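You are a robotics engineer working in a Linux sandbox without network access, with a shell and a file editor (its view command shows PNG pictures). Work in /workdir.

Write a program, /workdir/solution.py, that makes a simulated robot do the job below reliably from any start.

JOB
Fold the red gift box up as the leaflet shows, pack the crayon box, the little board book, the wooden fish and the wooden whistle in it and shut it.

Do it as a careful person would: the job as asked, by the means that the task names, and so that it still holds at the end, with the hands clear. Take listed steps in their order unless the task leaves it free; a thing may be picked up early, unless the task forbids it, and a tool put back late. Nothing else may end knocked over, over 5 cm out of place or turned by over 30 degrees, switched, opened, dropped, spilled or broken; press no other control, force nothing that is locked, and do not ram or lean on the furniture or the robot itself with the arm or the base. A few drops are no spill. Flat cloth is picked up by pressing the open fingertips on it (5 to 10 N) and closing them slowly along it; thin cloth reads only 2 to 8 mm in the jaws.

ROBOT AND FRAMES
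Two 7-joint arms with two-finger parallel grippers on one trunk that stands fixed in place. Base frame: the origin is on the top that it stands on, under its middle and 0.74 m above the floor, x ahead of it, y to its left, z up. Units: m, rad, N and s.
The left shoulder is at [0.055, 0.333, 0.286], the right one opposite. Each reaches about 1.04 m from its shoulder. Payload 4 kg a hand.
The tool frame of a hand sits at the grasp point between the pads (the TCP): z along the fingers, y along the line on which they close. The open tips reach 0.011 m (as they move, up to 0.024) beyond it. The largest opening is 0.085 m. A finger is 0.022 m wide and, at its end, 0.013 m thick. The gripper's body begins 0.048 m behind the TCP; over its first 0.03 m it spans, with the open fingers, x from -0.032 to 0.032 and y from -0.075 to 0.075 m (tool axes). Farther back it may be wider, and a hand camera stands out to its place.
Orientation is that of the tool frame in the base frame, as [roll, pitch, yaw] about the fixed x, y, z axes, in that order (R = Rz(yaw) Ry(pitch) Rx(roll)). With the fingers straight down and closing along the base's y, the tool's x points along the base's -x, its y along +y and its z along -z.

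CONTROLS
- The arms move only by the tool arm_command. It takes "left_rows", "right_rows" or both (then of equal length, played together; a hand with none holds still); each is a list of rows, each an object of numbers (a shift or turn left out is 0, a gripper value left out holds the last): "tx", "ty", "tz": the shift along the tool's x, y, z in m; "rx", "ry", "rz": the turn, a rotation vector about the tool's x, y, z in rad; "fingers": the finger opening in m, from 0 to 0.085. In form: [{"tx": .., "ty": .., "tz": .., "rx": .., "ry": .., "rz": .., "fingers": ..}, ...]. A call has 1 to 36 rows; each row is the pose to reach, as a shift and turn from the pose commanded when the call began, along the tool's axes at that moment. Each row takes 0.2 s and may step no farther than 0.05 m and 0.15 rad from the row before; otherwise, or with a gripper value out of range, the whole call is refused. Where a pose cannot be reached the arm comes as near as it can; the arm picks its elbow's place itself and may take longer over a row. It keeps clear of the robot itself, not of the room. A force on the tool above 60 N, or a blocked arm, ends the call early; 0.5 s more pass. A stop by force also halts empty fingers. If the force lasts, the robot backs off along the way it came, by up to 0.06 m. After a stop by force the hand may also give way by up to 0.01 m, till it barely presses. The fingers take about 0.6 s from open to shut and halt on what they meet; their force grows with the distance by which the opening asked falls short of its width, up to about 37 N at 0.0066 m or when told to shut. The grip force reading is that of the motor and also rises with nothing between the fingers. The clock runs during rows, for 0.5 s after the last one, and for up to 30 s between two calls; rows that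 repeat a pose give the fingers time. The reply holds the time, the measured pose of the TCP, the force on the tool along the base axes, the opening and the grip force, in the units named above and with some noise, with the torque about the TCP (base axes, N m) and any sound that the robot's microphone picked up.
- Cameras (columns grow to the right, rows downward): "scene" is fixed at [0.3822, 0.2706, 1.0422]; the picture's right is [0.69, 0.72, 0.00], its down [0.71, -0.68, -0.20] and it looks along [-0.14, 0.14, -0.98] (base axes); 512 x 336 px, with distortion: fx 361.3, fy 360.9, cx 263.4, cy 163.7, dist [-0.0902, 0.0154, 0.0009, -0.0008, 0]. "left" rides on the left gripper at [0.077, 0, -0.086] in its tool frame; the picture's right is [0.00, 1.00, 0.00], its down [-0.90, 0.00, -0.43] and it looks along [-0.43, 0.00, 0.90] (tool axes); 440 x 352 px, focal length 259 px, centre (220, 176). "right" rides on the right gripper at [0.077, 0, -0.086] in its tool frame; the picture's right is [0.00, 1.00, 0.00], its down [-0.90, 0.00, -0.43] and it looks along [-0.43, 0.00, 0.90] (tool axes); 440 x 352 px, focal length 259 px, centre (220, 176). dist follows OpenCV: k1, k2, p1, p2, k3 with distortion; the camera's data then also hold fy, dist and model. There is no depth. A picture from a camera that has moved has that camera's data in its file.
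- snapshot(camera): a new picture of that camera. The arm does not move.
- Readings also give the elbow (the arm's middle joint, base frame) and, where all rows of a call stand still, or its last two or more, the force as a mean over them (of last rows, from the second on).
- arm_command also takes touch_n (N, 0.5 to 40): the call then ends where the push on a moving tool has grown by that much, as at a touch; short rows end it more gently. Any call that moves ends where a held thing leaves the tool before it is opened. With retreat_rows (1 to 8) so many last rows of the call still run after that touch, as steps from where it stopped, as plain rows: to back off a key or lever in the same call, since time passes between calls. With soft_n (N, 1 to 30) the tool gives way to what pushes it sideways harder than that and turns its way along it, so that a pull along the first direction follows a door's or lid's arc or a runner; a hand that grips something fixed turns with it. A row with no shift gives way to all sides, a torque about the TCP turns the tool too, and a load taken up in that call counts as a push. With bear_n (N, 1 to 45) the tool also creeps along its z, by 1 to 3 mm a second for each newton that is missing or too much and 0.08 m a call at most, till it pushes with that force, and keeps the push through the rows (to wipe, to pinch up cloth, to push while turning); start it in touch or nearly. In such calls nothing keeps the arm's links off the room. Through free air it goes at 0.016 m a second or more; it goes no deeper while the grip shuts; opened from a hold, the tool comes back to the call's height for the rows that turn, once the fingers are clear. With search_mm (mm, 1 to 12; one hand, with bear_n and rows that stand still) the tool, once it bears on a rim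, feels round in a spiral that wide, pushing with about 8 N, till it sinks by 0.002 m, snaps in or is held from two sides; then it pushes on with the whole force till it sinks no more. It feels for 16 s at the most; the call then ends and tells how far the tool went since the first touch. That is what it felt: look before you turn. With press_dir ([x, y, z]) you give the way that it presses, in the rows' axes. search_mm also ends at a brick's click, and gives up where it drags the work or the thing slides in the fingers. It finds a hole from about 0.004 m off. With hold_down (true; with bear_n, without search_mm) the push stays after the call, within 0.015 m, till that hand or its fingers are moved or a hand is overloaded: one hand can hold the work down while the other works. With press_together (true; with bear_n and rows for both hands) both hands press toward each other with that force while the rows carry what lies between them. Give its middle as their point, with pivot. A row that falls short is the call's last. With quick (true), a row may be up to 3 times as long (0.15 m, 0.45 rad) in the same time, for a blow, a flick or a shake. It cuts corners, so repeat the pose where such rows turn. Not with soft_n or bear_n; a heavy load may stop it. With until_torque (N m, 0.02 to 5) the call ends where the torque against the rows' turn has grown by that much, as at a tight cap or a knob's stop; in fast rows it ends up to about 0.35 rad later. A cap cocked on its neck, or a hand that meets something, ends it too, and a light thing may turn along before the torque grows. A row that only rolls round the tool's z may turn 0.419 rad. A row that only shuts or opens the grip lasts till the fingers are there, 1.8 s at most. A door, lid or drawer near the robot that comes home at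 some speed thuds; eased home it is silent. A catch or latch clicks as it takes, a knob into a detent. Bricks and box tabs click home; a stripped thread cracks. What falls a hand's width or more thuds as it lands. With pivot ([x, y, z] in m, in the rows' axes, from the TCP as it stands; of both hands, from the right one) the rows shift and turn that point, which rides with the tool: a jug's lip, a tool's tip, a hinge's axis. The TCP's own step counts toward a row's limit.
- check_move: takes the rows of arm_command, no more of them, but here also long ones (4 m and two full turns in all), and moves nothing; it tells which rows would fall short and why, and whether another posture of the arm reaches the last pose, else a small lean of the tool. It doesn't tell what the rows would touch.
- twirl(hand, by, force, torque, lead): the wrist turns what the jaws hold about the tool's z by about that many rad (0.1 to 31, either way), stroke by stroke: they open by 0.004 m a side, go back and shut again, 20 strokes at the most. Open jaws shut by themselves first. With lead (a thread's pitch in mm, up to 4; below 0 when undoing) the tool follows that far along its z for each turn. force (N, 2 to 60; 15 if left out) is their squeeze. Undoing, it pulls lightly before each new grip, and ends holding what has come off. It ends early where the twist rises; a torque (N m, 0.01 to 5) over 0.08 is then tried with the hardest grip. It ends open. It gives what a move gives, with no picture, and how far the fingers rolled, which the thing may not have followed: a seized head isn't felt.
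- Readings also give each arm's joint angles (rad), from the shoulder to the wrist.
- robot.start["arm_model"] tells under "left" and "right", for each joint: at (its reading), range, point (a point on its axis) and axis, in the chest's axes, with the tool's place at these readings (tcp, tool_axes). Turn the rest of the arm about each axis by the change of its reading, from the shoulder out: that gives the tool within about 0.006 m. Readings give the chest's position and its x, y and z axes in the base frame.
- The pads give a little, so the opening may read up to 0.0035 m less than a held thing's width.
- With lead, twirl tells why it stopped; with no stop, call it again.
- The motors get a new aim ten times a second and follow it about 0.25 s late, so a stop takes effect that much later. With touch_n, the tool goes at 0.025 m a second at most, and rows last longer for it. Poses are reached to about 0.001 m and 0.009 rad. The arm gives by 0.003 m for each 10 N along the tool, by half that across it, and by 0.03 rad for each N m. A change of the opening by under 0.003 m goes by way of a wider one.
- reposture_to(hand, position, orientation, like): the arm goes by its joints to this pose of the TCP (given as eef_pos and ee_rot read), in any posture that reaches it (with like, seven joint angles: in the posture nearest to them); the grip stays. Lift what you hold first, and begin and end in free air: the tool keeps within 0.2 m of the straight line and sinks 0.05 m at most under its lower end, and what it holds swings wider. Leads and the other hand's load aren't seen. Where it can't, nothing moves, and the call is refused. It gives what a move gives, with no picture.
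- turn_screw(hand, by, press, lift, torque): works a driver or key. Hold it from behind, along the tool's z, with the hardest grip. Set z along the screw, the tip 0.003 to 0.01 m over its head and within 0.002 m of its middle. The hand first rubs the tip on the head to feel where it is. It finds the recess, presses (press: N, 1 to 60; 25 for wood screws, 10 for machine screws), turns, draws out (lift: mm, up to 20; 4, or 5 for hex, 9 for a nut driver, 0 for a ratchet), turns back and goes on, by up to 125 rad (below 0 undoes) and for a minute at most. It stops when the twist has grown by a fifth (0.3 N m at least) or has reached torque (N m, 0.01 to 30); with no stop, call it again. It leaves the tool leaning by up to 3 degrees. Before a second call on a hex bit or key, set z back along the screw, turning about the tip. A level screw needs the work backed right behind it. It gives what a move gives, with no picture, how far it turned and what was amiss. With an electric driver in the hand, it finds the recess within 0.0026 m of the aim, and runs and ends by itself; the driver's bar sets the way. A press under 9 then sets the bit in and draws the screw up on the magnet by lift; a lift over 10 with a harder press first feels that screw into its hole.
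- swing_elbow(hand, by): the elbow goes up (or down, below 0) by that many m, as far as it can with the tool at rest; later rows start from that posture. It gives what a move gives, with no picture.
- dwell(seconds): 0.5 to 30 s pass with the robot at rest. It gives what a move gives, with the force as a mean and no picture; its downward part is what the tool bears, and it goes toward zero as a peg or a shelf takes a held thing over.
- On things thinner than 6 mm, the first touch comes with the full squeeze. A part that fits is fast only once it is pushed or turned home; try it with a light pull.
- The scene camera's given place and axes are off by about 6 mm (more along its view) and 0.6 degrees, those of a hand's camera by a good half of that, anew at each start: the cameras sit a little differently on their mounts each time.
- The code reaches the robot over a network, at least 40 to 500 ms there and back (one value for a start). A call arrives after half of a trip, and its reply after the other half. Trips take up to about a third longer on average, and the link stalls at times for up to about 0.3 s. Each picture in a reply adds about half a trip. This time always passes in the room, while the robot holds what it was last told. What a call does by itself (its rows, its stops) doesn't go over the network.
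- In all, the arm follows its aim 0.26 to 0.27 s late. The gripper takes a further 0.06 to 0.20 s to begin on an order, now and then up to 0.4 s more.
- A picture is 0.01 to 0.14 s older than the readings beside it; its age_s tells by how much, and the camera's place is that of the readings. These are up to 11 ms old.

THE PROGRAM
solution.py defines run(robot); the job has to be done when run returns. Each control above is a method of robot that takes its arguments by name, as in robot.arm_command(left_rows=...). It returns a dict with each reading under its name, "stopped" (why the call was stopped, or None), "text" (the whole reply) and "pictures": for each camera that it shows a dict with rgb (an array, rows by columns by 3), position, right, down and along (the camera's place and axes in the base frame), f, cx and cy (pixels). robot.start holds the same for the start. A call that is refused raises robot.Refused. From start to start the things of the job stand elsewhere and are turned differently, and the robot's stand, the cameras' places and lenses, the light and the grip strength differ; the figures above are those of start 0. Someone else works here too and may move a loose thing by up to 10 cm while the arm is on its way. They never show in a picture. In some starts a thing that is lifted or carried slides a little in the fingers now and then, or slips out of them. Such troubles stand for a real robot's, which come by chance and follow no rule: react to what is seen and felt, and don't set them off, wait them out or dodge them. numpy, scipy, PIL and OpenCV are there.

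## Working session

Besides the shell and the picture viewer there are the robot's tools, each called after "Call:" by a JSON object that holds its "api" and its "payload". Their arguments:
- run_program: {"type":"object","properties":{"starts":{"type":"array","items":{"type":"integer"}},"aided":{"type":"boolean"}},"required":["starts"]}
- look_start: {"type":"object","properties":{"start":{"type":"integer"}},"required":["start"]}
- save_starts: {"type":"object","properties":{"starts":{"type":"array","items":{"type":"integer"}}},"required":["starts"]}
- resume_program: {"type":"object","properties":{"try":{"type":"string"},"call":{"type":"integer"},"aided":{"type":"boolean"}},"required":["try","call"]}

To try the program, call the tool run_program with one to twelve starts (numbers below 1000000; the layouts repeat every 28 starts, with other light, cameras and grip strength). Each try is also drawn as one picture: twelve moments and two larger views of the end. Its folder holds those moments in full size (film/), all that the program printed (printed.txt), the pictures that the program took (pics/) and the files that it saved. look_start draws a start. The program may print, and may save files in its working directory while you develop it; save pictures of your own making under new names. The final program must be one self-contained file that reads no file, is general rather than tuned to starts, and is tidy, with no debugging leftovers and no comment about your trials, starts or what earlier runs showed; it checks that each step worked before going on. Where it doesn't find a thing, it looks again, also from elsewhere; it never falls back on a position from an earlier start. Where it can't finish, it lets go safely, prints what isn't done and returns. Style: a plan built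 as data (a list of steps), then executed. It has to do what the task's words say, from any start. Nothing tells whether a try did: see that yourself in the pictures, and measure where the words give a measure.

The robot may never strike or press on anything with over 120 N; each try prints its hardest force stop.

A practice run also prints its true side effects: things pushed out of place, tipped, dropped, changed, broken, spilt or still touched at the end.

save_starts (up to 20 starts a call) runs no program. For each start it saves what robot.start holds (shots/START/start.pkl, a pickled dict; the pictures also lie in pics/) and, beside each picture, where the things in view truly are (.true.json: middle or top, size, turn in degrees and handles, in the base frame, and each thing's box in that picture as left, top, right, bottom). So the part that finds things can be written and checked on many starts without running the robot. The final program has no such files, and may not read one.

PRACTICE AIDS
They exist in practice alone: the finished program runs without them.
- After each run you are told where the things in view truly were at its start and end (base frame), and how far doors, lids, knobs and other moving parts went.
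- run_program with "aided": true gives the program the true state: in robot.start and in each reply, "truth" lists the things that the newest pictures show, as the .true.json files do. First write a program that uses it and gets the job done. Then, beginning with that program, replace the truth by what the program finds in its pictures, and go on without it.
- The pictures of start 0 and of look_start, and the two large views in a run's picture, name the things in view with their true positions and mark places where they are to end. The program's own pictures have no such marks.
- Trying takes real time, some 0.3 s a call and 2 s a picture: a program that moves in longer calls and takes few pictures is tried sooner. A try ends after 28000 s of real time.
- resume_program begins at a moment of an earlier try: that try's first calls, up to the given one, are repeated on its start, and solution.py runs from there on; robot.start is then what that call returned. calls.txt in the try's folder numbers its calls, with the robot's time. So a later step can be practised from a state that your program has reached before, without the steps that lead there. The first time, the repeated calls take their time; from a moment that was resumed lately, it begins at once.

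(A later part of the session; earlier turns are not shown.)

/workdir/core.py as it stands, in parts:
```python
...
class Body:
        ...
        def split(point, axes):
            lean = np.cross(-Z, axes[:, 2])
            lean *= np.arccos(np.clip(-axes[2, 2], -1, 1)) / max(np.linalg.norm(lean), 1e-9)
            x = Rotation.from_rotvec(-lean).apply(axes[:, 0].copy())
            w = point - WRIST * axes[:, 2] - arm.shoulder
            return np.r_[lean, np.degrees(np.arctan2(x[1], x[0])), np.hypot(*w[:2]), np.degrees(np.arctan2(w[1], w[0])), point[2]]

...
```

```bash
cd /workdir && sed -n 280,318p parts/9a_job.py && cat parts/4_body.py && cat parts/2_card.py
```

```text
        self.eyes.check_box(hand)
        if hold.verb == "press":
            return self.body.press(hand, pose, hold.amount)
        self.body.move(hand, [drawn_back(pose, 0.05)])
        self.lower(hand, pose)
        self.nip(hand)
        if hold.amount:
            self.body.move(hand, [opened(raised(pose, -hold.amount), 0.0)])

    def leave_hold(self, hand, hold):
        above, pose = self.eyes.place.way(hold.way)
        if hold.verb == "pinch":
            self.body.move(hand, [opened(pose, 0.0)])
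            self.body.grip(hand, pose.opening)
        self.body.move(hand, [above])

    def slide(self, hand, hold, places):
        """Take the box by its front wall and slide it through some places."""
        way = [place.pose(opened(raised(hold.way[1], 0.0003), 0.0)) for place in places]
        self.eyes.make_room(hand, self.eyes.place.way(hold.way) + way)
        self.take_hold(hand, hold)
        try:
            self.body.move(hand, way, 0.02, carrying=True)
        finally:
            self.eyes.place = places[int(np.argmin([self.body.miss(hand, pose) for pose in way]))]
            self.eyes.note()
        self.leave_hold(hand, hold)

    def drag(self, hand, hold, places):
        """Press on the flat card and draw it toward some places. It follows by two thirds of the fingers' travel."""
        by = 1.5 * (places[:4][-1].p - self.eyes.place.p)
        way = [shifted(pose, -by / 6) for pose in self.eyes.place.way(hold.way)]
        self.approach(hand, way + [shifted(way[1], by)])
        self.body.drag(hand, way[1], by, 10)
        self.eyes.place = places[:4][-1]

    def set_aside(self, name, track):
        """Put a toy down elsewhere on the table, away from the points of a track."""
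        def choose():
# ------------------------------------------------------------------------------------------------ moving
STIFFNESS = 2500.0  # N for each m that the fingertips are pushed aside


class Body:
    """The two hands, moved along ways of poses in the base frame."""

    def __init__(self, robot):
        self.robot, self.last = robot, robot.start
        self.arm = {hand: Arm(robot.start, hand) for hand in HANDS}
        self.aim = {hand: self.pose(hand) for hand in HANDS}
        self.dice = np.random.default_rng(0)
        self.clicked = False

    def call(self, name, **arguments):
        try:
            reply = getattr(self.robot, name)(**arguments)
        except self.robot.Refused as refusal:
            raise Failed(f"{name} was refused: {refusal}")
        if "left_eef_pos" in reply:
            self.last = reply
        self.clicked |= "click" in reply["text"]
        return reply

    def pose(self, hand):
        R = Rotation.from_euler("xyz", self.last[hand + "_ee_rot"]).as_matrix()
        return Pose(vec(*self.last[hand + "_eef_pos"]), R, min(max(self.opening(hand), 0.0), OPEN))

    def force(self, hand):
        return vec(*self.last[hand + "_contact_force"])

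    def opening(self, hand):
        return self.last[hand + "_opening"]

    def balls(self, hand):
        return self.arm[hand].balls(*self.pose(hand)[:2], vec(*self.last[hand + "_elbow"]))

    def miss(self, hand, pose):
        now = self.pose(hand)
        return max(norm(now.p - pose.p), 0.1 * norm(rotvec(now.R.T @ pose.R)))

    def wait(self, seconds):
        self.call("dwell", seconds=float(seconds))

    def picture(self, hand):
        return self.call("snapshot", camera=hand)["pictures"][hand]

    def play(self, hand, poses, **options):
        """One call with a row for each pose. Gives why it was stopped, or None."""
        p, R, _ = self.aim[hand]
        names = ("tx", "ty", "tz", "rx", "ry", "rz", "fingers")
        rows = [dict(zip(names, map(float, [*(R.T @ (q - p)), *rotvec(R.T @ Q), opening]))) for q, Q, opening in poses]
        stopped = self.call("arm_command", **{hand + "_rows": rows}, **options)["stopped"]
        giving_way = norm(self.force(hand)) > 2.5 and self.miss(hand, poses[-1]) < 0.02 and not stopped and not options
        self.aim[hand] = poses[-1] if giving_way else opened(self.pose(hand), poses[-1].opening)
        return stopped

    def move(self, hand, way, step=0.045, carrying=False):
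        """Follow a way. The fingers leaving the card also stops a call; unless something is carried, go on then."""
        todo = densify([self.aim[hand], *way], step)
        for _ in range(30):
            todo = densify([self.aim[hand], todo[0]]) + todo[1:]
            part, todo = todo[:36], todo[36:]
            stopped = self.play(hand, part)
            if stopped and (carrying or "left the tool" not in stopped):
                raise Failed(f"the {hand} hand was stopped: {stopped}")
            if "out of reach" in self.last["text"] and self.miss(hand, part[-1]) > 0.003:
                raise Blocked(f"the {hand} hand fell short of its way")
            if stopped:
                todo = part[int(np.argmin([self.miss(hand, pose) for pose in part])):] + todo
            if not todo:
                return
        raise Failed(f"the {hand} hand kept being stopped")

    def grip(self, hand, opening):
        """Gives the opening at which the fingers came to rest."""
        self.play(hand, [opened(self.aim[hand], opening)])
        return self.opening(hand)

    def feel(self, hand, pose):
        """Go toward a pose until something is touched. Gives where that was, or None."""
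        touched = self.play(hand, densify([self.aim[hand], pose], 0.005)[:36], touch_n=4.0)
        return self.pose(hand) if touched else None

    def press(self, hand, pose, newtons):
        """Set the fingertips down at a pose and keep them pressed there, with no strain to the side."""
        self.move(hand, [shifted(pose, 0.004 * Z)])
        self.move(hand, [shifted(pose, -0.002 * Z)] * 2, step=0.004)
        sideways = 0 * Z
        for _ in range(3):
            self.play(hand, [shifted(self.aim[hand], sideways / STIFFNESS)] * 4, bear_n=newtons, hold_down=True,
                      press_dir=(pose.R.T @ -Z).tolist())
            sideways = self.force(hand) * (1, 1, 0)
            if norm(sideways) < 3:
                break
        if self.force(hand)[2] < 0.5 * newtons or self.miss(hand, pose) > 0.008:
            raise Failed("the holding hand did not come to bear on the card")

    def push(self, hand, start, end, newtons):
        """Push from one pose to another, and up to 3 mm beyond it till the push is so hard. Gives the shift beyond it."""
        toward, beyond = unit(end.p - start.p), 0.0
        self.move(hand, [start, end, end, end], 0.004)
        for _ in range(3):
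            lack = newtons + self.force(hand) @ toward
            if lack < 1 or beyond >= 0.003:
                break
            beyond = min(beyond + lack / STIFFNESS, 0.003)
            self.move(hand, [shifted(end, beyond * toward)] * 3)
        return beyond * toward

    def drag(self, hand, pose, by, newtons):
        """Feel down onto a thing at about a pose, press on it, draw the fingertips along and lift them."""
        self.move(hand, [raised(pose, 0.025)])
        touch = self.feel(hand, raised(pose, -0.006))
        if touch is None:
            raise Failed("there was nothing under the fingertips")
        touch = opened(touch, pose.opening)
        down = raised(touch, -newtons / STIFFNESS)
        down = shifted(down, self.push(hand, touch, down, newtons))
        self.move(hand, [shifted(down, by)], 0.005)
        self.move(hand, [drawn_back(shifted(down, by), 0.08)])

    def route(self, hand, goal, room, carrying):
        """The best of many ways through the air to a pose, or None where all of them touch something."""
        arm, standing = self.arm[hand], self.balls(other(hand))
        ends = np.array([arm.chart(self.aim[hand]), arm.chart(goal)])
        best = np.inf, None, False
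        centre, t = ends, np.linspace(0, 1, 12, endpoint=False)[:, None]
        for spread in (0.15, 0.6, 1.2, 0.4, 0.2):
            chance = self.dice.random((80, 2, 4))
            vias = centre + spread * self.dice.normal(size=(80, 2, 6)) * (0.15, 0.15, 0.6, 0.07, 0.3, 0.06) * chance[:, :1, 3:]
            if centre is ends:
                vias[..., :2] *= 1 - min(spread, 1) * chance[..., :1]
                vias[..., 3] += np.minimum(1.3 * spread * chance[:, :1, 2], 1) * (0.21 - ends[:, 3])
                vias[..., 5] = np.maximum(ends[:, 5], 0.38 * chance[:, :1, 1])
                vias[0] = ends
            corners = np.concatenate([np.tile(ends[0], (80, 1, 1)), vias, np.tile(ends[1], (80, 1, 1))], 1)
            lines = corners[:, :-1, None] + np.diff(corners, axis=1)[:, :, None] * t
            P, R = arm.charted(np.concatenate([lines.reshape(80, -1, 6), corners[:, -1:]], 1))
            slack, balls = arm.along(P, R)
            free = np.minimum.reduce([gap(balls, standing) - 0.005, arm.from_trunk(balls), room.clearance(balls)])
            near_ends = [free[:, [k]] + 0.3 * norm(balls - balls[:, [k]]) for k in (0, -1)]
            tight = np.maximum(np.minimum(0.04, np.minimum(*near_ends)) - free, 0).max((1, 2))
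            strained = np.maximum(np.minimum(0.5, slack[:, [0, -1]].min()) - slack, 0).max(1)
            cost = norm(np.diff(balls[:, :, [0, 1, 12]], axis=1)).mean(-1).sum(1) + 25 * tight + strained
            if carrying:
                cost += 10 * np.maximum(0.07 - room.inside(P), 0).mean(1) + P[..., 2].max(1)
            safe = (free > np.minimum(free[:, [0, -1]].min(1, keepdims=True), 0.004) - 0.004).all((1, 2))
            safe &= slack.min(1) > min(0.05, slack[:, [0, -1]].min()) - 0.01
            safe &= (P[..., 2].min(1) > ends[:, 5].min() - 0.004) | (not carrying)
            k = np.argmin(cost + 10 * ~safe)
            if cost[k] + 10 * ~safe[k] < best[0]:
                best = cost[k] + 10 * ~safe[k], [Pose(p, Q, goal.opening) for p, Q in zip(P[k], R[k])], safe[k]
                chosen, easy = vias[k], safe[k] and tight[k] < 0.004 and strained[k] < 0.1 and not carrying
            if easy:
                break
            centre = chosen if spread != 0.15 and (best[2] or spread > 1) else ends
        return best[1] if best[2] else None

    def raise_elbow(self, hand):
        """The ways are planned with the elbow on top and the upper arm untwisted, but both stray as the arm moves."""
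        pose = self.pose(hand)
        joints, top, _ = self.arm[hand].posture(pose.p, pose.R)
        if norm(top - self.last[hand + "_elbow"]) > 0.055:
            self.call("swing_elbow", hand=hand, by=float(top[2] - self.last[hand + "_elbow"][2] + 0.02))
        if abs(self.last[hand + "_joint angles"][2]) > 1.7 and pose.p[2] > 0.27:
            with suppress(Failed):
                self.call("reposture_to", hand=hand, position=pose.p.tolist(), orientation=list(self.last[hand + "_ee_rot"]),
                          like=(joints * self.arm[hand].senses).tolist())
            self.aim[hand] = opened(self.pose(hand), self.aim[hand].opening)

    def travel(self, hand, goal, room, carrying=False):
        if gap(self.arm[hand].along(*arrays([goal]))[1], self.balls(other(hand))).min() < -0.01:
            raise Blocked(f"the other arm is in the {hand} hand's way")
        for _ in range(3):
            if self.miss(hand, goal) > 0.012:
                self.raise_elbow(hand)
                way = self.route(hand, goal, room, carrying)
                with suppress(Blocked):
                    if way:
                        self.move(hand, thinned(way, 0.025, 0.09)[1:], carrying=carrying)
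                        self.raise_elbow(hand)
        if self.miss(hand, goal) > 0.012:
            raise Blocked(f"no free way for the {hand} hand")
        if self.miss(hand, goal) > 0.003 or self.aim[hand].opening != goal.opening:
            self.move(hand, [goal], carrying=carrying)


# ------------------------------------------------------------------------------------------------ the things
THICK = 0.003
SIDES = (1, -1)
Panel = namedtuple("Panel", "parent hinge axis outline")


def card_panels():
    """The flat card in mm: for each panel its parent, a point on its crease, the way it runs from there, its outline."""
    def mirrored(half):
        return half + [(-u, v) for u, v in half[::-1]]

    panels = {
        "base": (None, (0, 0), Y, mirrored([(98.2, -59), (98.2, 59)])),
        "front": ("base", (0, -59), -Y, mirrored([(0.1, -107), (7, -109), (13, -117.4), (95, -117.4), (95, -59)])),
        "back": ("base", (0, 59), Y, mirrored([(95, 59), (95, 118)])),
        "lid": ("back", (0, 118), Y, mirrored([(87, 118), (87, 232)])),
        "tuck": ("lid", (0, 232), Y, mirrored([(82, 232), (82, 268), (74.5, 280), (63, 285.3)]))}
    ear = [(95, 62), (149.5, 62), (149.5, 99.5), (126, 113.5), (95, 115)]
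    for s in SIDES:
        for name, parent, outline in (
                ("front ear", "front", [(u, -v) for u, v in ear]),
                ("back ear", "back", ear),
                ("wing", "lid", [(87, 121), (104, 128), (121, 144.5), (136.7, 171), (136.7, 208.5), (87, 226)]),
                ("outer", "base", [(98.2, -59.5), (157.2, -59.5), (157.2, 59.5), (98.2, 59.5)]),
                ("top", ("outer", s), [(157.2, -55), (164.2, -55), (164.2, 55), (157.2, 55)]),
                ("inner", ("top", s), [(164.2, -55), (221.3, -53), (221.3, 53), (164.2, 55)])):
            panels[name, s] = parent, (s * outline[0][0], 0), s * X, [(s * u, v) for u, v in outline]
    return {name: Panel(parent, vec(*hinge, 1.5) / 1000, np.cross(run, Z), np.pad(outline, ((0, 0), (0, 1))) / 1000)
            for name, (parent, hinge, run, outline) in panels.items()}


def rim(outline, spacing):
    """Points along a flat outline, and the outward normal at each."""
    points, normals = [], []
    ahead = np.roll(outline, -1, 0)
    sense = np.sign(np.cross(outline, ahead)[:, 2].sum())
    for a, b in zip(outline, ahead):
        count = int(np.ceil(norm(b - a) / spacing))
        points += [a + (b - a) * (k + 0.5) / count for k in range(count)]
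        normals += [sense * np.cross(unit(b - a), Z)] * count
    return np.array(points), np.array(normals)


def surface(outline, spacing):
    """Points spread evenly over a flat outline."""
    low, high = outline.min(0), outline.max(0)
    counts = np.ceil((high - low)[:2] / spacing).astype(int)
    cells = np.indices(counts).reshape(2, -1).T
    points = low[:2] + (cells + 0.5) / counts * (high - low)[:2]
    inside = [cv2.pointPolygonTest(np.float32(outline[:, :2]), tuple(point), False) >= 0 for point in points]
    return np.pad(points[inside], ((0, 0), (0, 1)))


CARD = card_panels()
CREASES = [name for name in CARD if name != "base"]
RIMS = {name: rim(panel.outline, 0.007) for name, panel in CARD.items()}
SURFACES = {name: surface(panel.outline, 0.02) for name, panel in CARD.items()}


def folded(angles):
    """Each panel's turn and shift in the box's frame, with the creases bent by these angles."""
    bends = matrix([CARD[name].axis * np.radians(angles.get(name, 0.0)) for name in CREASES])
    frames = {"base": (np.eye(3), np.zeros(3))}
    for name, bend in zip(CREASES, bends):
        R, p = frames[CARD[name].parent]
        frames[name] = R @ bend, R @ (CARD[name].hinge - bend @ CARD[name].hinge) + p
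    return frames


def card_points(angles, rims=True):
    """Points on the folded card in the box's frame."""
    return np.concatenate([(np.r_[SURFACES[name], RIMS[name][0][::2]] if rims else SURFACES[name]) @ R.T + p
                           for name, (R, p) in folded(angles).items()])


TOY_HEIGHT = 0.017
Toy = namedtuple("Toy", "hues outline width")


def toy(hues, half):
    """A toy by its range of hues and half of its outline in mm: x along it, y across it, 0 where it is gripped."""
    outline = np.pad(half + [(x, -y) for x, y in half[::-1]], ((0, 0), (0, 1))) / 1000
    return Toy(hues, outline, 2 * outline[:, 1].max())


TOYS = {"crayon box": toy((38, 62), [(-39, 23), (39, 23)]),
        "board book": toy((190, 240), [(-27, 27), (27, 27)]),
        "wooden fish": toy((13, 35), [(-39, 14), (-24, 6), (-12, 15), (2, 18), (15, 15), (27, 4)]),
        "wooden whistle": toy((95, 170), [(-41, 10), (41, 10)])}


def toy_points(name, place):
    """Points all over a toy's top."""
    edge = np.r_[TOYS[name].outline, rim(TOYS[name].outline, 0.008)[0]]
    return place.point(np.r_[edge, 0.7 * edge, 0.35 * edge[::2], [0 * Z]] + TOY_HEIGHT * Z)
```

```bash
cd /workdir && cat parts/8_planner.py && cat dev_stray.py && cat dev_all.py && cat harness.py && cat runs/085_start194/printed.txt
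```

```text
# ------------------------------------------------------------------------------------------------ planning
NEVER = 100.0  # the cost of what cannot be done
POST_RADIUS = 0.055
CAMERA, SIGHT = vec(0.077, 0, -0.086), vec(-sin(16.5), 0, cos(16.5))  # the line of sight passes well above the fingers
SLIDE_GRIPS = [(hand, pinch_hold(u, camera)) for hand in HANDS for u in (0.035, -0.035) for camera in SIDES]
DRAG_GRIPS = [(hand, press_hold(0 * Z, heading(a), heading(a), lean, None)) for hand in HANDS for a in range(0, 360, 60) for lean in (0, 25)]
RESTS = [Pose(vec(far, 0, 0.34), tool(X), OPEN) for far in (0.24, 0.32, 0.42, 0.52)]  # from the foot of an arm
Folding = namedtuple("Folding", "worker hold strokes")
Packing = namedtuple("Packing", "hand grasp way")


def penalty(value, least, wanted):
    """Nothing from the value wanted up, 1 at the least that will do, and more than NEVER below that."""
    lack = np.maximum(wanted - value, 0) / (wanted - least)
    return NEVER * (lack > 1) + np.minimum(lack, 3) ** 2


def bit_by_bit(rate, places):
    """A rating of many places, worked out for a part of them at a time. Each part begins with the first place."""
    return np.concatenate([rate(np.r_[places[:1], part])[1:] for part in np.array_split(places, 1 + len(places) // 1000)])


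def amid(obstacles, balls):
    """The cost of how near an arm, but for its fingers, comes to some points and to the table."""
    distance = np.minimum(obstacles.query(balls[:, :, 3:], distance_upper_bound=0.1)[0], balls[:, :, 3:, 2])
    return penalty((distance - RADII[3:]).min((1, 2)), -0.003, 0.02)


def crowding(obstacles, balls, fingertips):
    """The same with the fingertips, which need room beside a toy."""
    return amid(obstacles, balls) + penalty(obstacles.query(fingertips)[0].min(1), 0.007, 0.02)


def view(height, lean, distance):
    """The pose that shows a point at some height over a frame's middle, from the frame's +x side."""
    R = tool(X, X, lean)
    return Pose(height * Z - R @ (distance * SIGHT + CAMERA), R, OPEN)


def best_first(options):
    """Those of some options, each led by its cost, that can be done."""
    return [option[1:] for option in sorted(options, key=lambda option: option[0]) if option[0] < NEVER]


def alike(places, place):
    return (norm(places[:, :2] - place[:2]) < 0.04) & (np.abs(wrap(places[:, 2] - place[2])) < 15)


def all_round(point, step=15):
    return np.array([(point[0], point[1], yaw) for yaw in range(-180, 180, step)])


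class Planner:
    """Rates ways for the arms and places for the box. Places come as arrays (n, 3) of x, y and yaw."""

    def __init__(self, arm, room):
        self.arm, self.room = arm, room

    def effort(self, hand, places, way):
        """How ill a way suits an arm at each place of the way's frame, and the arm's balls along it."""
        P, R = way_at_places(places, thinned(way, 0.03, 0.25))
        slack, balls = self.arm[hand].along(P, R)
        free = np.minimum(self.arm[hand].from_trunk(balls), self.room.from_others(balls) - RADII)
        return penalty(slack.min(1), 0.08, 0.5) + penalty(free.min((1, 2)), 0.004, 0.04), balls

    def work(self, hand, places, way):
        """The same for a way at the box, where the fingers should keep off the toys on the table."""
        cost, balls = self.effort(hand, places, way)
        return cost + 3 * (1 - self.room.from_toys(balls[:, :, :3]).min((1, 2)) / 0.06) ** 2, balls

    def lying(self, places, states):
        """How ill the card lies at each place while its creases go through some states. The first place will do."""
        def judged(value, least, wanted):
            return penalty(value, min(least, value[0] - 0.002) if len(states) == 1 else least, wanted)

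        local = np.concatenate([card_points(angles)[::2] for angles in states])
        points, first = at_places(places, local), len(local) // len(states)
        weight = at_places(places, np.array([card_points(angles, rims=False).mean(0) for angles in states] + [0 * Z]))
        standing = np.concatenate([points[:, local[:, 2] > 0.008, :2], points[:, :1, :2] + 9], 1)
        from_posts = np.min([norm(standing - post[:2]).min(1) for post in self.room.posts], 0) - POST_RADIUS
        overhang = np.maximum(-self.room.inside(points[:, :first]), 0).max(1)
        return (judged(self.room.inside(weight).min(1), 0.035, 0.09) + judged(from_posts, 0.0, 0.03) + 2 * overhang
                + judged(self.room.from_others(points).min(1), 0.008, 0.04)
                + judged(self.room.from_toys(np.maximum(points[:, :first], (-9, -9, TOY_HEIGHT))).min(1), 0.012, 0.05))

    def folding(self, places, methods):
        """At each place, the cost of the best way of doing a fold, and that way."""
        best, choices = np.full(len(places), np.inf), [None] * len(places)
        for method in methods:
            for worker in HANDS:
                strokes = [[self.stroke(worker, places, stroke) for stroke in variants] for variants in method.strokes]
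                for hold in method.holds:
                    cost, holding = self.work(other(worker), places, hold.way)
                    cost += penalty(self.room.inside(at_places(places, hold.way[-1].p[None]))[:, 0], 0.0, 0.04)
                    picks = []
                    for variants in strokes:
                        costs = np.array([cost + alone for alone, _ in variants])
                        for together, (_, balls) in zip(costs, variants):
                            fit = together < np.minimum(best, NEVER)
                            together[fit] += penalty(gap(balls[fit], holding[fit, -1:], RADII + STRAY).min((1, 2)), 0.011, 0.03)
                        cost = costs.min(0)
                        picks.append(costs.argmin(0))
                    for k in np.flatnonzero(cost < best):
                        best[k] = cost[k]
                        choices[k] = Folding(worker, hold, [variants[pick[k]] for variants, pick in zip(method.strokes, picks)])
        return best, choices

    def stroke(self, hand, places, stroke):
        """The cost of a stroke, and the arm's balls along that part of it during which the other hand holds."""
        cost, balls = self.work(hand, places, poses_of(stroke))
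        for k, move in enumerate(stroke):
            if move.verb == "lower":
                from_edge = self.room.inside(at_places(places, finger_ends(move.way[-1]))).max(1) + 0.01
                cost += 1.0 + penalty(np.abs(from_edge), 0.02, 0.035)
            if move.verb == "dip":
                cost += penalty(-self.room.inside(at_places(places, finger_ends(move.way[-1]))).max(1), 0.012, 0.035)
            if move.verb == "hold":
                balls = self.effort(hand, places, stroke[k - 1].way[-1:] + poses_of(stroke[k:]))[1]
        return cost, balls

    def grasping(self, hand, places, grasp):
        """How ill a grasp suits an arm at each place of a toy, the arm's balls on the way down, and points of its fingertips."""
        way = grasp_way(grasp)
        p, R, opening = way[1]
        fingertips = np.array([p + R @ vec(x, side * (opening / 2 + 0.005), reach(opening) - 0.006) for x in (-0.006, 0.006) for side in SIDES])
        return *self.effort(hand, places, way), at_places(places, fingertips)

    def taking(self, places, name, obstacles, hands=HANDS):
        """For each hand and grasp, the cost of taking up a toy at each of some places, amid obstacles."""
        costs = {}
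        for hand, grasp in product(hands, grasps(name)):
            cost, balls, fingertips = self.grasping(hand, places, grasp)
            costs[hand, grasp] = cost + crowding(obstacles, balls, fingertips)
        return costs

    def drawing(self, toy, name, obstacles):
        """The best way to draw a toy by its top to where it is easily taken up: the cost, hand, way and shift."""
        shifts = np.array([[length * heading(a) for length in np.arange(0, 0.31, 0.03)] for a in range(0, 360, 20)])
        places = (toy.numbers + shifts).reshape(-1, 3)
        points = at_places(places, rim(TOYS[name].outline, 0.015)[0] + 0.008 * Z)
        from_posts = norm(points[:, :, None] - self.room.posts).min((1, 2)) - POST_RADIUS
        track = sum(penalty(value, min(least, value[0] - 0.004), wanted) for value, least, wanted in (
            (self.room.inside(points).min(1), 0.02, 0.05), (from_posts, 0, 0.02), (self.room.from_others(points).min(1), 0.01, 0.04),
            (obstacles.query(points)[0].min(1), 0.004, 0.025)))
        ending = np.min(list(self.taking(places, name, obstacles).values()), 0).reshape(shifts.shape[:2]) + norm(shifts)
        options = []
        for a, camera, lean, outward in product(range(0, 360, 30), SIDES, (10, 25, 40, 52), (0, 1)):
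            way = on_toy(name, heading(a), camera, lean, outward)
            for hand in HANDS:
                cost, balls = self.effort(hand, places, way)
                cost += track + amid(obstacles, balls) + 0.3 * outward
                cost = (np.maximum.accumulate(cost.reshape(ending.shape), 1) * 0.5 + 2 * ending)[:, 1:]
                options.append((cost.min(), hand, toy.way(way), shifts[:, 1:].reshape(-1, 3)[cost.argmin()]))
        return min(options, key=lambda option: option[0])

    def packing(self, places, angles, toy, takings):
        """At each place of the box, the cost of the best way of taking a toy up beside it and putting it in, and that way."""
        best, choices = np.full(len(places), np.inf), [None] * len(places)
        card = cKDTree(card_points(angles))
        for (hand, grasp), taking in takings.items():
            _, balls, fingertips = self.grasping(hand, toy.numbers[None], grasp)
            taking = taking + crowding(card, from_places(places, balls[0]), from_places(places, fingertips[0]))
            for way in slot_ways(grasp):
                cost = taking + self.effort(hand, places, way)[0]
                for k in np.flatnonzero(cost < best):
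                    best[k], choices[k] = cost[k], Packing(hand, grasp, way)
        return best, choices

    def barred(self, hand, start, points):
        """For each of some points, whether something stands in the way of an arm's swing there from a start."""
        bearings = all_round(self.arm[hand].shoulder)
        barriers = np.cumsum(self.effort(hand, bearings, RESTS[:1])[0] > NEVER)
        x, y, _ = (np.r_[[start], points] - self.arm[hand].shoulder).T
        passed = barriers[np.searchsorted(bearings[1:, 2] - 7.5, np.degrees(np.arctan2(y, x)))]
        return passed[1:] != passed[0]

    def setting_aside(self, name, toy, takings, obstacles, track):
        """The cost of the best way of moving a toy to a bare part of the table away from a track, and that way."""
        spots = self.room.points[::3, ::3].reshape(-1, 3)
        from_track = track.query(spots)[0]
        free = np.minimum.reduce([self.room.inside(spots) - 0.015, self.room.from_others(spots), obstacles.query(spots)[0], from_track - 0.02])
        cramped = penalty(free, 0.055, 0.085) + penalty(from_track, 0, 0.3) + NEVER * (norm(spots) > 0.9)
        options = []
        for hand in HANDS:
            awkward = cramped + 10 * self.barred(hand, toy.p, spots)
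            best = np.argsort(awkward)[:80]
            places = np.concatenate([all_round(spot, 30) for spot in spots[best]])
            for (_, grasp), cost in self.taking(places, name, obstacles, [hand]).items():
                cost += takings[hand, grasp] + np.repeat(awkward[best], 12)
                options.append((cost.min(), Packing(hand, grasp, Place(*places[cost.argmin()]).way(grasp_way(grasp)))))
        return min(options, key=lambda option: option[0])

    def viewpoints(self, target, poses, hands, dislike):
        """The hands and poses from which a point on the table is best seen. dislike rates the sides seen from."""
        options, places = [], all_round(target)
        for pose in poses:
            sight = at_places(places, np.linspace(0, 1, 8)[:, None] * (pose.p + pose.R @ CAMERA))
            hidden = np.maximum(0.18 - norm(sight[:, :, None, :2] - self.room.posts[:, :2]).min((1, 2)), 0) / 0.09
            for hand in hands:
                cost = self.effort(hand, places, [pose])[0] + hidden ** 2 + dislike(places[:, 2])
                options.append((cost.min(), hand, Place(*places[cost.argmin()]).pose(pose)))
        return best_first(options)

    def rests(self, hand, now, avoid):
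        """Poses high over the table, near the present one, in which an arm keeps away from the other's balls."""
        places, options = all_round(self.arm[hand].shoulder), []
        beyond = self.barred(hand, now.p - WRIST * now.R[:, 2], at_places(places, X[None])[:, 0])
        for pose in (opened(rest, now.opening) for rest in RESTS):
            cost, balls = self.effort(hand, places, [pose])
            cost += np.interp(gap(balls, avoid).min((1, 2)), [-0.2, 0.0, 0.02, 0.08], [6, 3.5, 0.65, 0])
            cost += 0.3 * norm(balls[:, 0, 0] - now.p) + 0.5 * (1 - cos(places[:, 2])) + 1.5 * beyond
            options += [(cost[k], hand, Place(*places[k]).pose(pose)) for k in np.argsort(cost)[:2]]
        return best_first(options)

    def destination(self, place, angles, states, rate):
        """Where the box is best brought for a step: the cost of the step there, and the legs of the way, if there is one.

        Each leg is a hand, its hold and places. The box is slid by its front wall; flat card is dragged and not turned.
        """
        x, y, yaw = place.numbers
        grips, turns = (SLIDE_GRIPS, np.arange(0, 360, 10)) if angles.get("front", 0) > 60 else (DRAG_GRIPS, vec(0))
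        xs, ys = (at + 0.025 * np.arange(np.floor((low - at) / 0.025), (high - at) / 0.025 + 1)
                  for at, low, high in ((x, min(x, 0.1), max(x, 0.55)), (y, min(y, -0.5), max(y, 0.6))))
        lattice = np.stack(np.meshgrid(xs, ys, yaw + turns, indexing="ij"), -1)
        order = np.argsort(norm(lattice - place.numbers).ravel())
        order = order[(self.room.inside(lattice.reshape(-1, 3)[order] * (1, 1, 0)) > 0.03) | (order == order[0])]
        lying = bit_by_bit(lambda part: self.lying(part, [angles]), lattice.reshape(-1, 3)[order])
        order, lying = order[lying < NEVER], lying[lying < NEVER]
        places, count = lattice.reshape(-1, 3)[order], len(order)
        graph = self.slide_graph(grips, np.unravel_index(order, lattice.shape[:3]), lattice.shape[:3], places, lying)
        costs, before = dijkstra(graph, indices=0, return_predecessors=True)
        bound = costs[:count] + lying
        best, goal = NEVER, None
        for part in np.array_split(np.argsort(bound), 1 + count // 250):
            part = part[bound[part] < best]
            if len(part):
                total = costs[part] + self.lying(places[part], states)
                part, total = part[total < best], total[total < best]
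            if len(part):
                total += rate(places[part])[0]
                best, goal = min((best, goal), (total.min(), part[total.argmin()]), key=lambda pair: pair[0])
        if goal is None:
            return NEVER, None
        legs, best = [], best - costs[goal]
        while goal != 0:
            if goal < count:
                legs.insert(0, (*grips[before[goal] // count - 1], []))
            else:
                legs[0][2].insert(0, Place(*places[goal % count]))
            goal = before[goal]
        return best, legs

    def slide_graph(self, grips, cells, shape, places, lying):
        """Nodes for the box at each place: free, and then in each of the grips. Edges for gripping and for sliding."""
        count = len(places)
        number = np.full(np.add(shape, (1, 1, 0)), -1)
        number[cells] = np.arange(count)
        edges = []
        for layer, (hand, hold) in enumerate(grips, 1):
            cost = bit_by_bit(lambda part: self.work(hand, part, hold.way)[0], places) + lying
            here = np.flatnonzero(cost < NEVER)
            edges += [(here, here + layer * count, (0.15 if hold.verb == "pinch" else 0.3) + 0.1 * cost[here]),
                      (here + layer * count, here, np.full(len(here), 1e-6))]
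            for step in np.indices((3, 3, 3)).reshape(3, -1).T - 1:
                there = number[cells[0][here] + step[0], cells[1][here] + step[1], (cells[2][here] + step[2]) % shape[2]]
                free = (there >= 0) & (cost[there] < NEVER) & step.any() & (abs(step[2]) < shape[2])
                edges.append((here[free] + layer * count, there[free] + layer * count, 0.012 * norm(step) * (1 + 3 * cost[there[free]])))
        tails, heads, lengths = (np.concatenate(column) for column in zip(*edges))
        return csr_matrix((lengths, (tails, heads)), shape=((len(grips) + 1) * count,) * 2)


import sys; sys.path.insert(0,'/workdir')
from harness import *
def run(robot):
    job,spy=begin(robot)
    k=int(np.asarray(robot.start['pictures']['left']['rgb']).sum())%4; log('VARIANT',k)
    ss=G.slot_shifts
    if k==0: G.slot_shifts=lambda name,packed: [s+vec(0.017,0,0)*(name=='wooden whistle') for s in ss(name,packed)]
    if not steps(job,0,10): return
    try:
        if k==1: job.draw_packed('crayon box',vec(-0.009,0,0))
        if k==2: job.draw_packed('wooden fish',vec(0.009,0,0))
        if k==3: job.draw_packed('wooden whistle',vec(0.016,-0.013,0))
    except Failed as e: log('FORCED FAILED',e); job.let_go()
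    steps(job,11)
import sys; sys.path.insert(0,'/workdir')
from harness import *
def run(robot):
    job,spy=begin(robot)
    steps(job,0)
"""dev wrapper: logs to log.txt in the run folder, saves state_<step>.pkl for resuming"""
import sys,time,pickle,traceback,builtins
sys.path.insert(0,'/workdir')
import gift as G
from gift import *
np.set_printoptions(precision=4,suppress=True,linewidth=220)
NAMES={'crayon box':'crayon box','board book':'little board book','wooden fish':'wooden fish','wooden whistle':'wooden whistle'}
LOG=None; SPY=None
def log(*a):
    LOG.write(f'[{SPY.n}] '+' '.join(str(x) for x in a)+'\n'); LOG.flush()
def short(k): return ''.join(w[0] for w in k.split()) if isinstance(k,str) else ('r' if k[1]>0 else 'l')+''.join(w[0] for w in k[0].split())
def angs(A,m=2.5): return ' '.join(f'{short(k)}={v:.0f}' for k,v in A.items() if abs(v)>=m)
class Spy:
    def __init__(s,robot,n=0):
        s.r=robot; s.start=robot.start; s.Refused=robot.Refused; s.n=n; s.T={}; s.note(robot.start); s.npic=0
    def note(s,r):
        for t in (r.get('truth') or []): s.T[t['name'].replace('red gift box ','')]=t
    def __getattr__(s,name):
        def f(**k):
            r=getattr(s.r,name)(**k); s.n+=1; s.note(r)
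            if name=='snapshot': s.npic+=1
            if name in ('arm_command','dwell') and JOB and JOB[0].eyes.place is not None: trace(s,r,k)
            if r.get('stopped') and 'touch_n' not in k: log('   STOP',r['stopped'][:110])
            for l in r['text'].split('\n'):
                if 'short' in l: log('   SHORT',l[:220])
                if 'heard' in l: log('   SOUND',l[:100])
            return r
        return f
    def place(s,near=None):
        if 'red gift box' not in s.T: return None
        b=s.T['red gift box']; y=b['yaw']
        if near is not None and abs(wrap(y-near.numbers[2]))>90: y+=180
        return Place(*b['centre'][:2],y)
    def now(s): return ' '.join(''.join(w[0] for w in n.split())+'=%d'%round(t['now']) for n,t in s.T.items() if 'now' in t and abs(t['now'])>2.5)
    def err(s,P):
        T=s.place(P)
        return '' if T is None else 'err(u,v,yaw) %.1f %.1f %.1f'%(*(1000*T.local(P.p)[:2]),wrap(P.numbers[2]-T.numbers[2]))
JOB=[];TR=None;LASTT={}
def trace(s,r,k):
    P=JOB[0].eyes.place; h='left' if 'left_rows' in k else 'right' if 'right_rows' in k else LASTT.get('h','left'); LASTT['h']=h
    R=Rotation.from_euler('xyz',r[h+'_ee_rot']).as_matrix(); o=max(r[h+'_opening'],0); tip=P.local(vec(*r[h+'_eef_pos'])+R[:,2]*reach(min(o,.085)))
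    ch=[]
    for w in [''.join(x[0] for x in n.split())+'=%d'%round(t['now']) for n,t in s.T.items() if 'now' in t]:
        a,v=w.split('=')
        if abs(LASTT.get(a,0)-int(v))>1: ch.append(w); LASTT[a]=int(v)
    F=lambda h: ' '.join('%d'%round(x) for x in vec(*r[h+'_contact_force'])@P.R)
    TR.write('[%d] %s %s o%.1f F(%s) Fo(%s) %s %s%s\n'%(s.n,h[0],' '.join('%.0f'%(1000*x) for x in tip),1000*o,F(h),F(other(h)),' '.join(ch),s.err(P)[12:],' STOP' if r.get('stopped') else '')); TR.flush()
def after(cls,name,say):
    f=getattr(cls,name)
    def g(self,*a,**k):
        t=time.process_time()
        try: r=f(self,*a,**k)
        except Failed:
            if name=='check_box': log('  FAILED check_box',say(self,None,*a))
            raise
        m=say(self,r,*a)
        if m is not None: log(' ',name,m,'(%.0fs)'%(time.process_time()-t) if time.process_time()-t>5 else '')
        return r
    setattr(cls,name,g)
def toyerr(name,P):
    t=SPY.T.get(NAMES[name])
    if P is None: return f'{name} none'
    return f'{name} {P.numbers}'+('' if t is None else ' err %.1f %.1f yaw %.0f'%(*(1000*P.local(vec(*t['centre']))[:2]),wrap(2*(P.numbers[2]-t['yaw']))/2))
LASTA={}
def diff(now):
    out=[]
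    for w in now.split():
        k,v=w.split('=')
        if abs(LASTA.get(k,0)-int(v))>2: out.append(w); LASTA[k]=int(v)
    return ' '.join(out)
TN={'front':'front wall','back':'back wall','lid':'lid','tuck':'tuck flap','front ear':'front ear','back ear':'back ear','wing':'lid wing','outer':'outer wall','top':'wall top','inner':'inner wall'}
def TRUE(k):
    n=TN[k] if isinstance(k,str) else ('right ' if k[1]>0 else 'left ')+TN[k[0]]
    return SPY.T.get(n,{}).get('now',0)
def hook():
    G.print=lambda *a: (log('PRINT',*a),builtins.print(*a))
    after(Eyes,'look',lambda e,r,*a: f'{np.round(e.place.numbers,3)} {SPY.err(e.place)} | {angs({k:v for k,v in r.items() if abs(v-TRUE(k))>6},0)} | T {diff(SPY.now())}')
    after(Eyes,'survey',lambda e,r: f'{e.place.numbers} {SPY.err(e.place)} sides {[(round(float(np.degrees(np.arctan2(o[1],o[0])))),round(float(d),3)) for o,d in e.room.sides]}')
    after(Eyes,'spot_toy',lambda e,r,p,name,*a: toyerr(name,r[0])+' scores %s'%np.round(SCORES[-2:],2))
    after(Eyes,'check_box',lambda e,r,h: f'q={FITS[-1][2]:.2f} d={np.round(1000*e.place.local(FITS[-1][0].p)[:2],1)} {wrap(FITS[-1][0].numbers[2]-e.place.numbers[2]):.1f} {SPY.err(e.place)}')
    def dev(b,h): return norm(b.arm[h].posture(*b.pose(h)[:2])[1]-b.last[h+'_elbow'])
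    cl=Body.call
    def call(b,name,**k):
        d0={h:dev(b,h) for h in HANDS}; r=cl(b,name,**k)
        for h in HANDS:
            if abs(dev(b,h)-d0[h])>0.03 and ELBOW: log('     elbow',name[:5],h[0],'%.2f->%.2f'%(d0[h],dev(b,h)),'J3 %.2f J6 %.2f J7 %.2f'%tuple(b.last[h+'_joint angles'][i] for i in (2,5,6)))
        return r
    Body.call=call
    tv=Body.travel
    def travel(b,h,goal,*a,**k):
        try: return tv(b,h,goal,*a,**k)
        except Failed as e: log('   TRAVELFAIL',h,np.round(goal.p,3),'j0 %.0f'%np.degrees(b.arm[h].chart(goal)[4]),'from',np.round(b.pose(h).p,3),'other',np.round(b.pose(other(h)).p,3),e); raise
    Body.travel=travel
    after(Body,'wait',lambda b,r,s: f'{s} '+diff(SPY.now()) if s>2 else None)
    after(Planner,'destination',lambda p,r,*a: '%.2f '%r[0]+' ; '.join(f'{h} {len(pl)} -> {pl[-1].numbers}' for h,_,pl in r[1] or []))
    after(Planner,'setting_aside',lambda p,r,n,*a: f'{n} {r[0]:.2f} {r[1].hand} {r[1].way[1].p}')
    ss=G.slot_shifts
    def slot_shifts(*a):
        r=ss(*a); log('  slot_shifts',[np.round(1000*x).tolist() for x in r]); return r
    G.slot_shifts=slot_shifts
    after(Job,'put_down',lambda j,r,*a: None if r else 'MET SOMETHING')
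    after(Planner,'drawing',lambda p,r,*a: f'{r[0]:.2f} {r[1]} lean {np.degrees(np.arccos(-r[2][1].R[2,2])):.0f} by {r[3]}')
    after(Eyes,'toy_in_box',lambda e,r,n: f'{n} {e.packed[n].numbers if r else None} score {SCORES[-1]:.2f} true '+(str(SPY.place(e.place).local(vec(*SPY.T[NAMES[n]]["centre"]))) if NAMES[n] in SPY.T else ''))
    after(Job,'draw_packed',lambda j,r,n,by: f'{n} by {1000*by} -> '+' ; '.join(f'{k[-4:]} {1000*p.p[:2]} T {1000*SPY.place(j.eyes.place).local(vec(*SPY.T[NAMES[k]]["centre"]))[:2]}' for k,p in j.eyes.packed.items()))
    after(Job,'holds',lambda j,r,h,n: f'{r} {j.body.opening(h):.4f}')
    after(Job,'nip',lambda j,r,h: f'{h} {j.body.opening(h):.4f}')
    def chosen(j,r,states,rate):
        here=j.eyes.place.numbers[None]
        return f'{here[0]} {r[0]} cost {rate(here)[0][0]:.2f} lying {j.planner.lying(here,states)[0]:.2f}'
    after(Job,'bring_box',chosen)
    st,mm,fc=G.search_toy,G.mismatch,G.fit_card
    def search_toy(*a,**k):
        r=st(*a,**k); SCORES.append(r[1]); return r
    def mismatch(*a):
        r=mm(*a); MIS.append(int(r)); return r
    def fit(p,pl,A,*a,**k):
        r=fc(p,pl,A,*a,**k); FITS.append(r)
        if len(p)>1: log('      fit q=%.2f mis=%d'%(r[2],mm(p,*r[:2])),angs({k:v for k,v in r[1].items() if abs(v-A.get(k,0))>4}))
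        return r
    G.search_toy,G.mismatch,G.fit_card=search_toy,mismatch,fit
ELBOW=False;FITS=[];SCORES=[];MIS=[]
KEEP=('found','cast','packed','lens','place','angles','toys','overview','ours')
def save(job,name):
    e=job.eyes; d={k:getattr(e,k) for k in KEEP}; ov=d.pop('overview'); import os,gzip
    if not os.path.exists('overview.gz'): pickle.dump(ov[-2:],gzip.open('overview.gz','wb',1))
    pickle.dump((d,e.room.__dict__,job.body.aim,SPY.n,SPY.T),gzip.open(name,'wb',1))
def restore(job,path):
    import gzip,os; d,room,aim,n,T=pickle.load(gzip.open(path,'rb')); d['overview']=pickle.load(gzip.open(os.path.dirname(path)+'/overview.gz','rb')); job.eyes.__dict__.update(d); job.room.__dict__.update(room); job.body.aim={h:opened(job.body.pose(h),aim[h].opening) for h in HANDS}; SPY.n=n; SPY.T={**T,**SPY.T}
def begin(robot,state=None):
    global LOG,SPY,TR
    TR=open('trace.txt','w')
    LOG=open('log.txt','w'); SPY=Spy(robot); hook()
    if state and 'arm_model' not in robot.start:
        SPY.start=dict(pickle.load(open('/workdir/shots/0/start.pkl','rb')),**robot.start)
    job=Job(SPY); JOB.append(job)
    if state: restore(job,'/workdir/runs/'+state)
    return job,SPY
def steps(job,first=0,last=99):
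    for k,step in list(enumerate(G.PLAN))[first:last+1]:
        t=time.process_time(); log('STEP',k,step.name)
        try: ok=G.carry_out(job,step)
        except Exception: log(traceback.format_exc()); raise
        log('END',k,ok,'cpu %.0f'%(time.process_time()-t),'pics',SPY.npic,'t %.0f'%job.body.last['time_s'])
        if not ok: print('FAILED at',k,step.name); return False
        save(job,f'state_{k}.pkl')
    return True
def verbose(job,names=None):
    b=job.body; f=b.play
    def play(hand,poses,**o):
        r=f(hand,poses,**o); P=job.eyes.place; p=b.pose(hand); tip=P.local(p.p+p.R[:,2]*reach(p.opening))
        now=' '.join(w for w in SPY.now().split() if names is None or w.split('=')[0] in names)
        t=SPY.T.get('red gift box')
        log('    ',hand[0],'tip',np.round(1000*tip,1),'o %.1f'%(1000*b.opening(hand)),'F',np.round(b.force(hand)@P.R,0),'Fo',np.round(b.force(other(hand))@P.R,0),now,SPY.err(P),t and t['tilt']); return r
    b.play=play
def verbose_in(job,step_idx,names):
    """log the moves of the working hand during one step's perform"""
    f=job.perform
    def perform(*a):
        old=job.body.play; verbose(job,names)
        try: return f(*a)
        finally: job.body.play=old
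    job.perform=perform
def fine(job):
    """one call per waypoint"""
    b=job.body; m=b.move
    def move(hand,way,step=0.045,carrying=False):
        if len(way)<14 and step<0.02:
            for p in way: m(hand,[p],step,carrying)
        else: m(hand,way,step,carrying)
    b.move=move
Could not roll the right wall over its ears and lock it: the card did not lock
Could not pack the crayon box: the fingers met something on their way down
Could not pack the crayon box: the box is not where it was
Could not pack the crayon box: the box is not where it was
Could not pack the crayon box: the box is not where it was
Could not pack the crayon box: the box is not where it was
Could not pack the crayon box: the box is not where it was
Not done: pack the crayon box; pack the board book; pack the wooden fish; pack the wooden whistle; draw the toys out of the way of the lid's flaps; fold the lid's right wing; fold the lid's left wing; fold the tuck flap; shut the lid
```

```bash
cd /workdir && ls runs | sed 's/_start.*//' | sort | uniq -c | tail -30; for f in $(ls -d runs/0[5-8]*/); do if [ -f $f/log.txt ]; then python - "$f" <<'E'
import sys,re
f=sys.argv[1]; l=0; out=[]
for line in open(f+'log.txt'):
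    if '| T' in line or ' wait ' in line:
        part=line.split('| T')[-1]
        m=re.findall(r'(?:^| )l=(-?\d+)',part)
        if m: l=int(m[-1])
    m=re.search(r'END (\d+) (\w+)',line)
    if m and int(m[1]) in (2,4,5,6,10): out.append(f'{m[1]}:{l}'+('' if m[2]=='True' else 'F'))
print(f,' '.join(out))
E
fi; done | awk 'NF>1' | tail -90
```

```text
      1 055
      1 056
      1 057
      1 058
      2 059
      1 060
      3 061
      6 062
      8 063
      8 064
      2 065
      8 066
      5 067
      1 068
      1 070
      1 071
      1 072
      1 073
      1 074
      1 075
      1 076
      1 077
      1 078
      5 079
      1 080
      4 081
     10 082
     10 083
     10 084
     10 085
runs/051_start24/ 2:0 4:0 5:0F
runs/053_start24/ 4:0F
runs/054_start24/ 4:0 5:0 6:4
runs/056_start24/ 10:0
runs/059_start0/ 2:3F
runs/059_start24/ 2:0 4:0 5:0 6:0
runs/062_start0/ 2:0 4:0 5:0 6:0 10:0F
runs/062_start14/ 2:0 4:0 5:0 6:0 10:0F
runs/062_start24/ 2:0 4:0 5:0 6:0 10:0
runs/062_start26/ 2:3 4:3 5:3 6:3F
runs/062_start5/ 2:0 4:0 5:0 6:0 10:0
runs/062_start6/ 2:0 4:0 5:0 6:0
runs/063_start29/ 2:0 4:0 5:0 6:0 10:0
runs/063_start34/ 2:0 4:0 5:0F
runs/063_start35/ 2:0 4:0 5:0 6:0 10:0
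runs/063_start40/ 2:0 4:0 5:0 6:0 10:0
runs/063_start42/ 2:0 4:0 5:0 6:0 10:0
runs/063_start48/ 2:0 4:0 5:0 6:0 10:0
runs/063_start54/ 2:0 4:0 5:0 6:0
runs/063_start55/ 2:0 4:0 5:0 6:0 10:0
runs/064_start58/ 2:0 4:0 5:0 6:0 10:0
runs/064_start60/ 2:0 4:0 5:0 6:0 10:0
runs/064_start62/ 2:0 4:0 5:0 6:0 10:0F
runs/064_start64/ 2:0 4:0 5:0 6:0 10:0
runs/064_start69/ 2:0 4:0 5:0 6:0 10:0
runs/064_start72/ 2:0 4:0 5:0 6:0 10:0
runs/064_start74/ 2:0 4:0 5:0 6:0 10:0
runs/064_start78/ 2:0 4:0 5:0 6:0
runs/067_start62/ 2:0 4:0 5:0 6:0 10:0
runs/067_start73/ 2:0 4:0 5:0 6:0 10:0
runs/067_start78/ 2:0 4:0 5:0 6:0 10:0
runs/067_start87/ 2:0 4:0 5:0 6:0 10:0
runs/079_start49/ 2:0 4:0 5:0 6:0 10:0
runs/079_start51/ 2:0 4:0 5:0 6:0 10:0
runs/079_start81/ 2:0 4:0 5:0 6:0 10:0
runs/079_start82/ 2:0F
runs/079_start90/ 2:0 4:0 5:0 6:0 10:0
runs/081_start51/ 2:0 4:0 5:0 6:0
runs/081_start65/ 2:0 4:0 5:0 6:0
runs/081_start81/ 2:0 4:0 5:0 6:0
runs/081_start82/ 2:0 4:0 5:0 6:0 10:0
runs/082_start112/ 2:0 4:0 5:0 6:0 10:0
runs/082_start113/ 2:0 4:0 5:0 6:0 10:0
runs/082_start115/ 2:0 4:0 5:0 6:0 10:0
runs/082_start119/ 2:0 4:0 5:0 6:0 10:0
runs/082_start121/ 2:0 4:0 5:0 6:0 10:0
runs/082_start122/ 2:0 4:0 5:0 6:0 10:0
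runs/082_start123/ 2:0 4:0 5:0 6:0 10:0
runs/082_start126/ 2:0 4:0 5:0 6:0 10:0
runs/082_start131/ 2:0 4:0 5:0 6:0 10:0
runs/082_start137/ 2:0 4:0 5:0 6:0 10:0
runs/084_start142/ 2:0 4:0 5:0 6:0 10:0
runs/084_start144/ 2:0 4:0 5:0 6:0 10:0
runs/084_start146/ 2:0 4:0 5:0 6:0
runs/084_start148/ 2:0 4:0 5:0 6:0 10:0
runs/084_start153/ 2:0 4:0 5:0 6:0 10:0F
runs/084_start156/ 2:0 4:0 5:0 6:0 10:0
runs/084_start158/ 2:0 4:0 5:0 6:0 10:0
runs/084_start161/ 2:0 4:0 5:0 6:0 10:0
runs/084_start162/ 2:0 4:0 5:0 6:0 10:0
runs/084_start163/ 2:0 4:0 5:0 6:0 10:0
```

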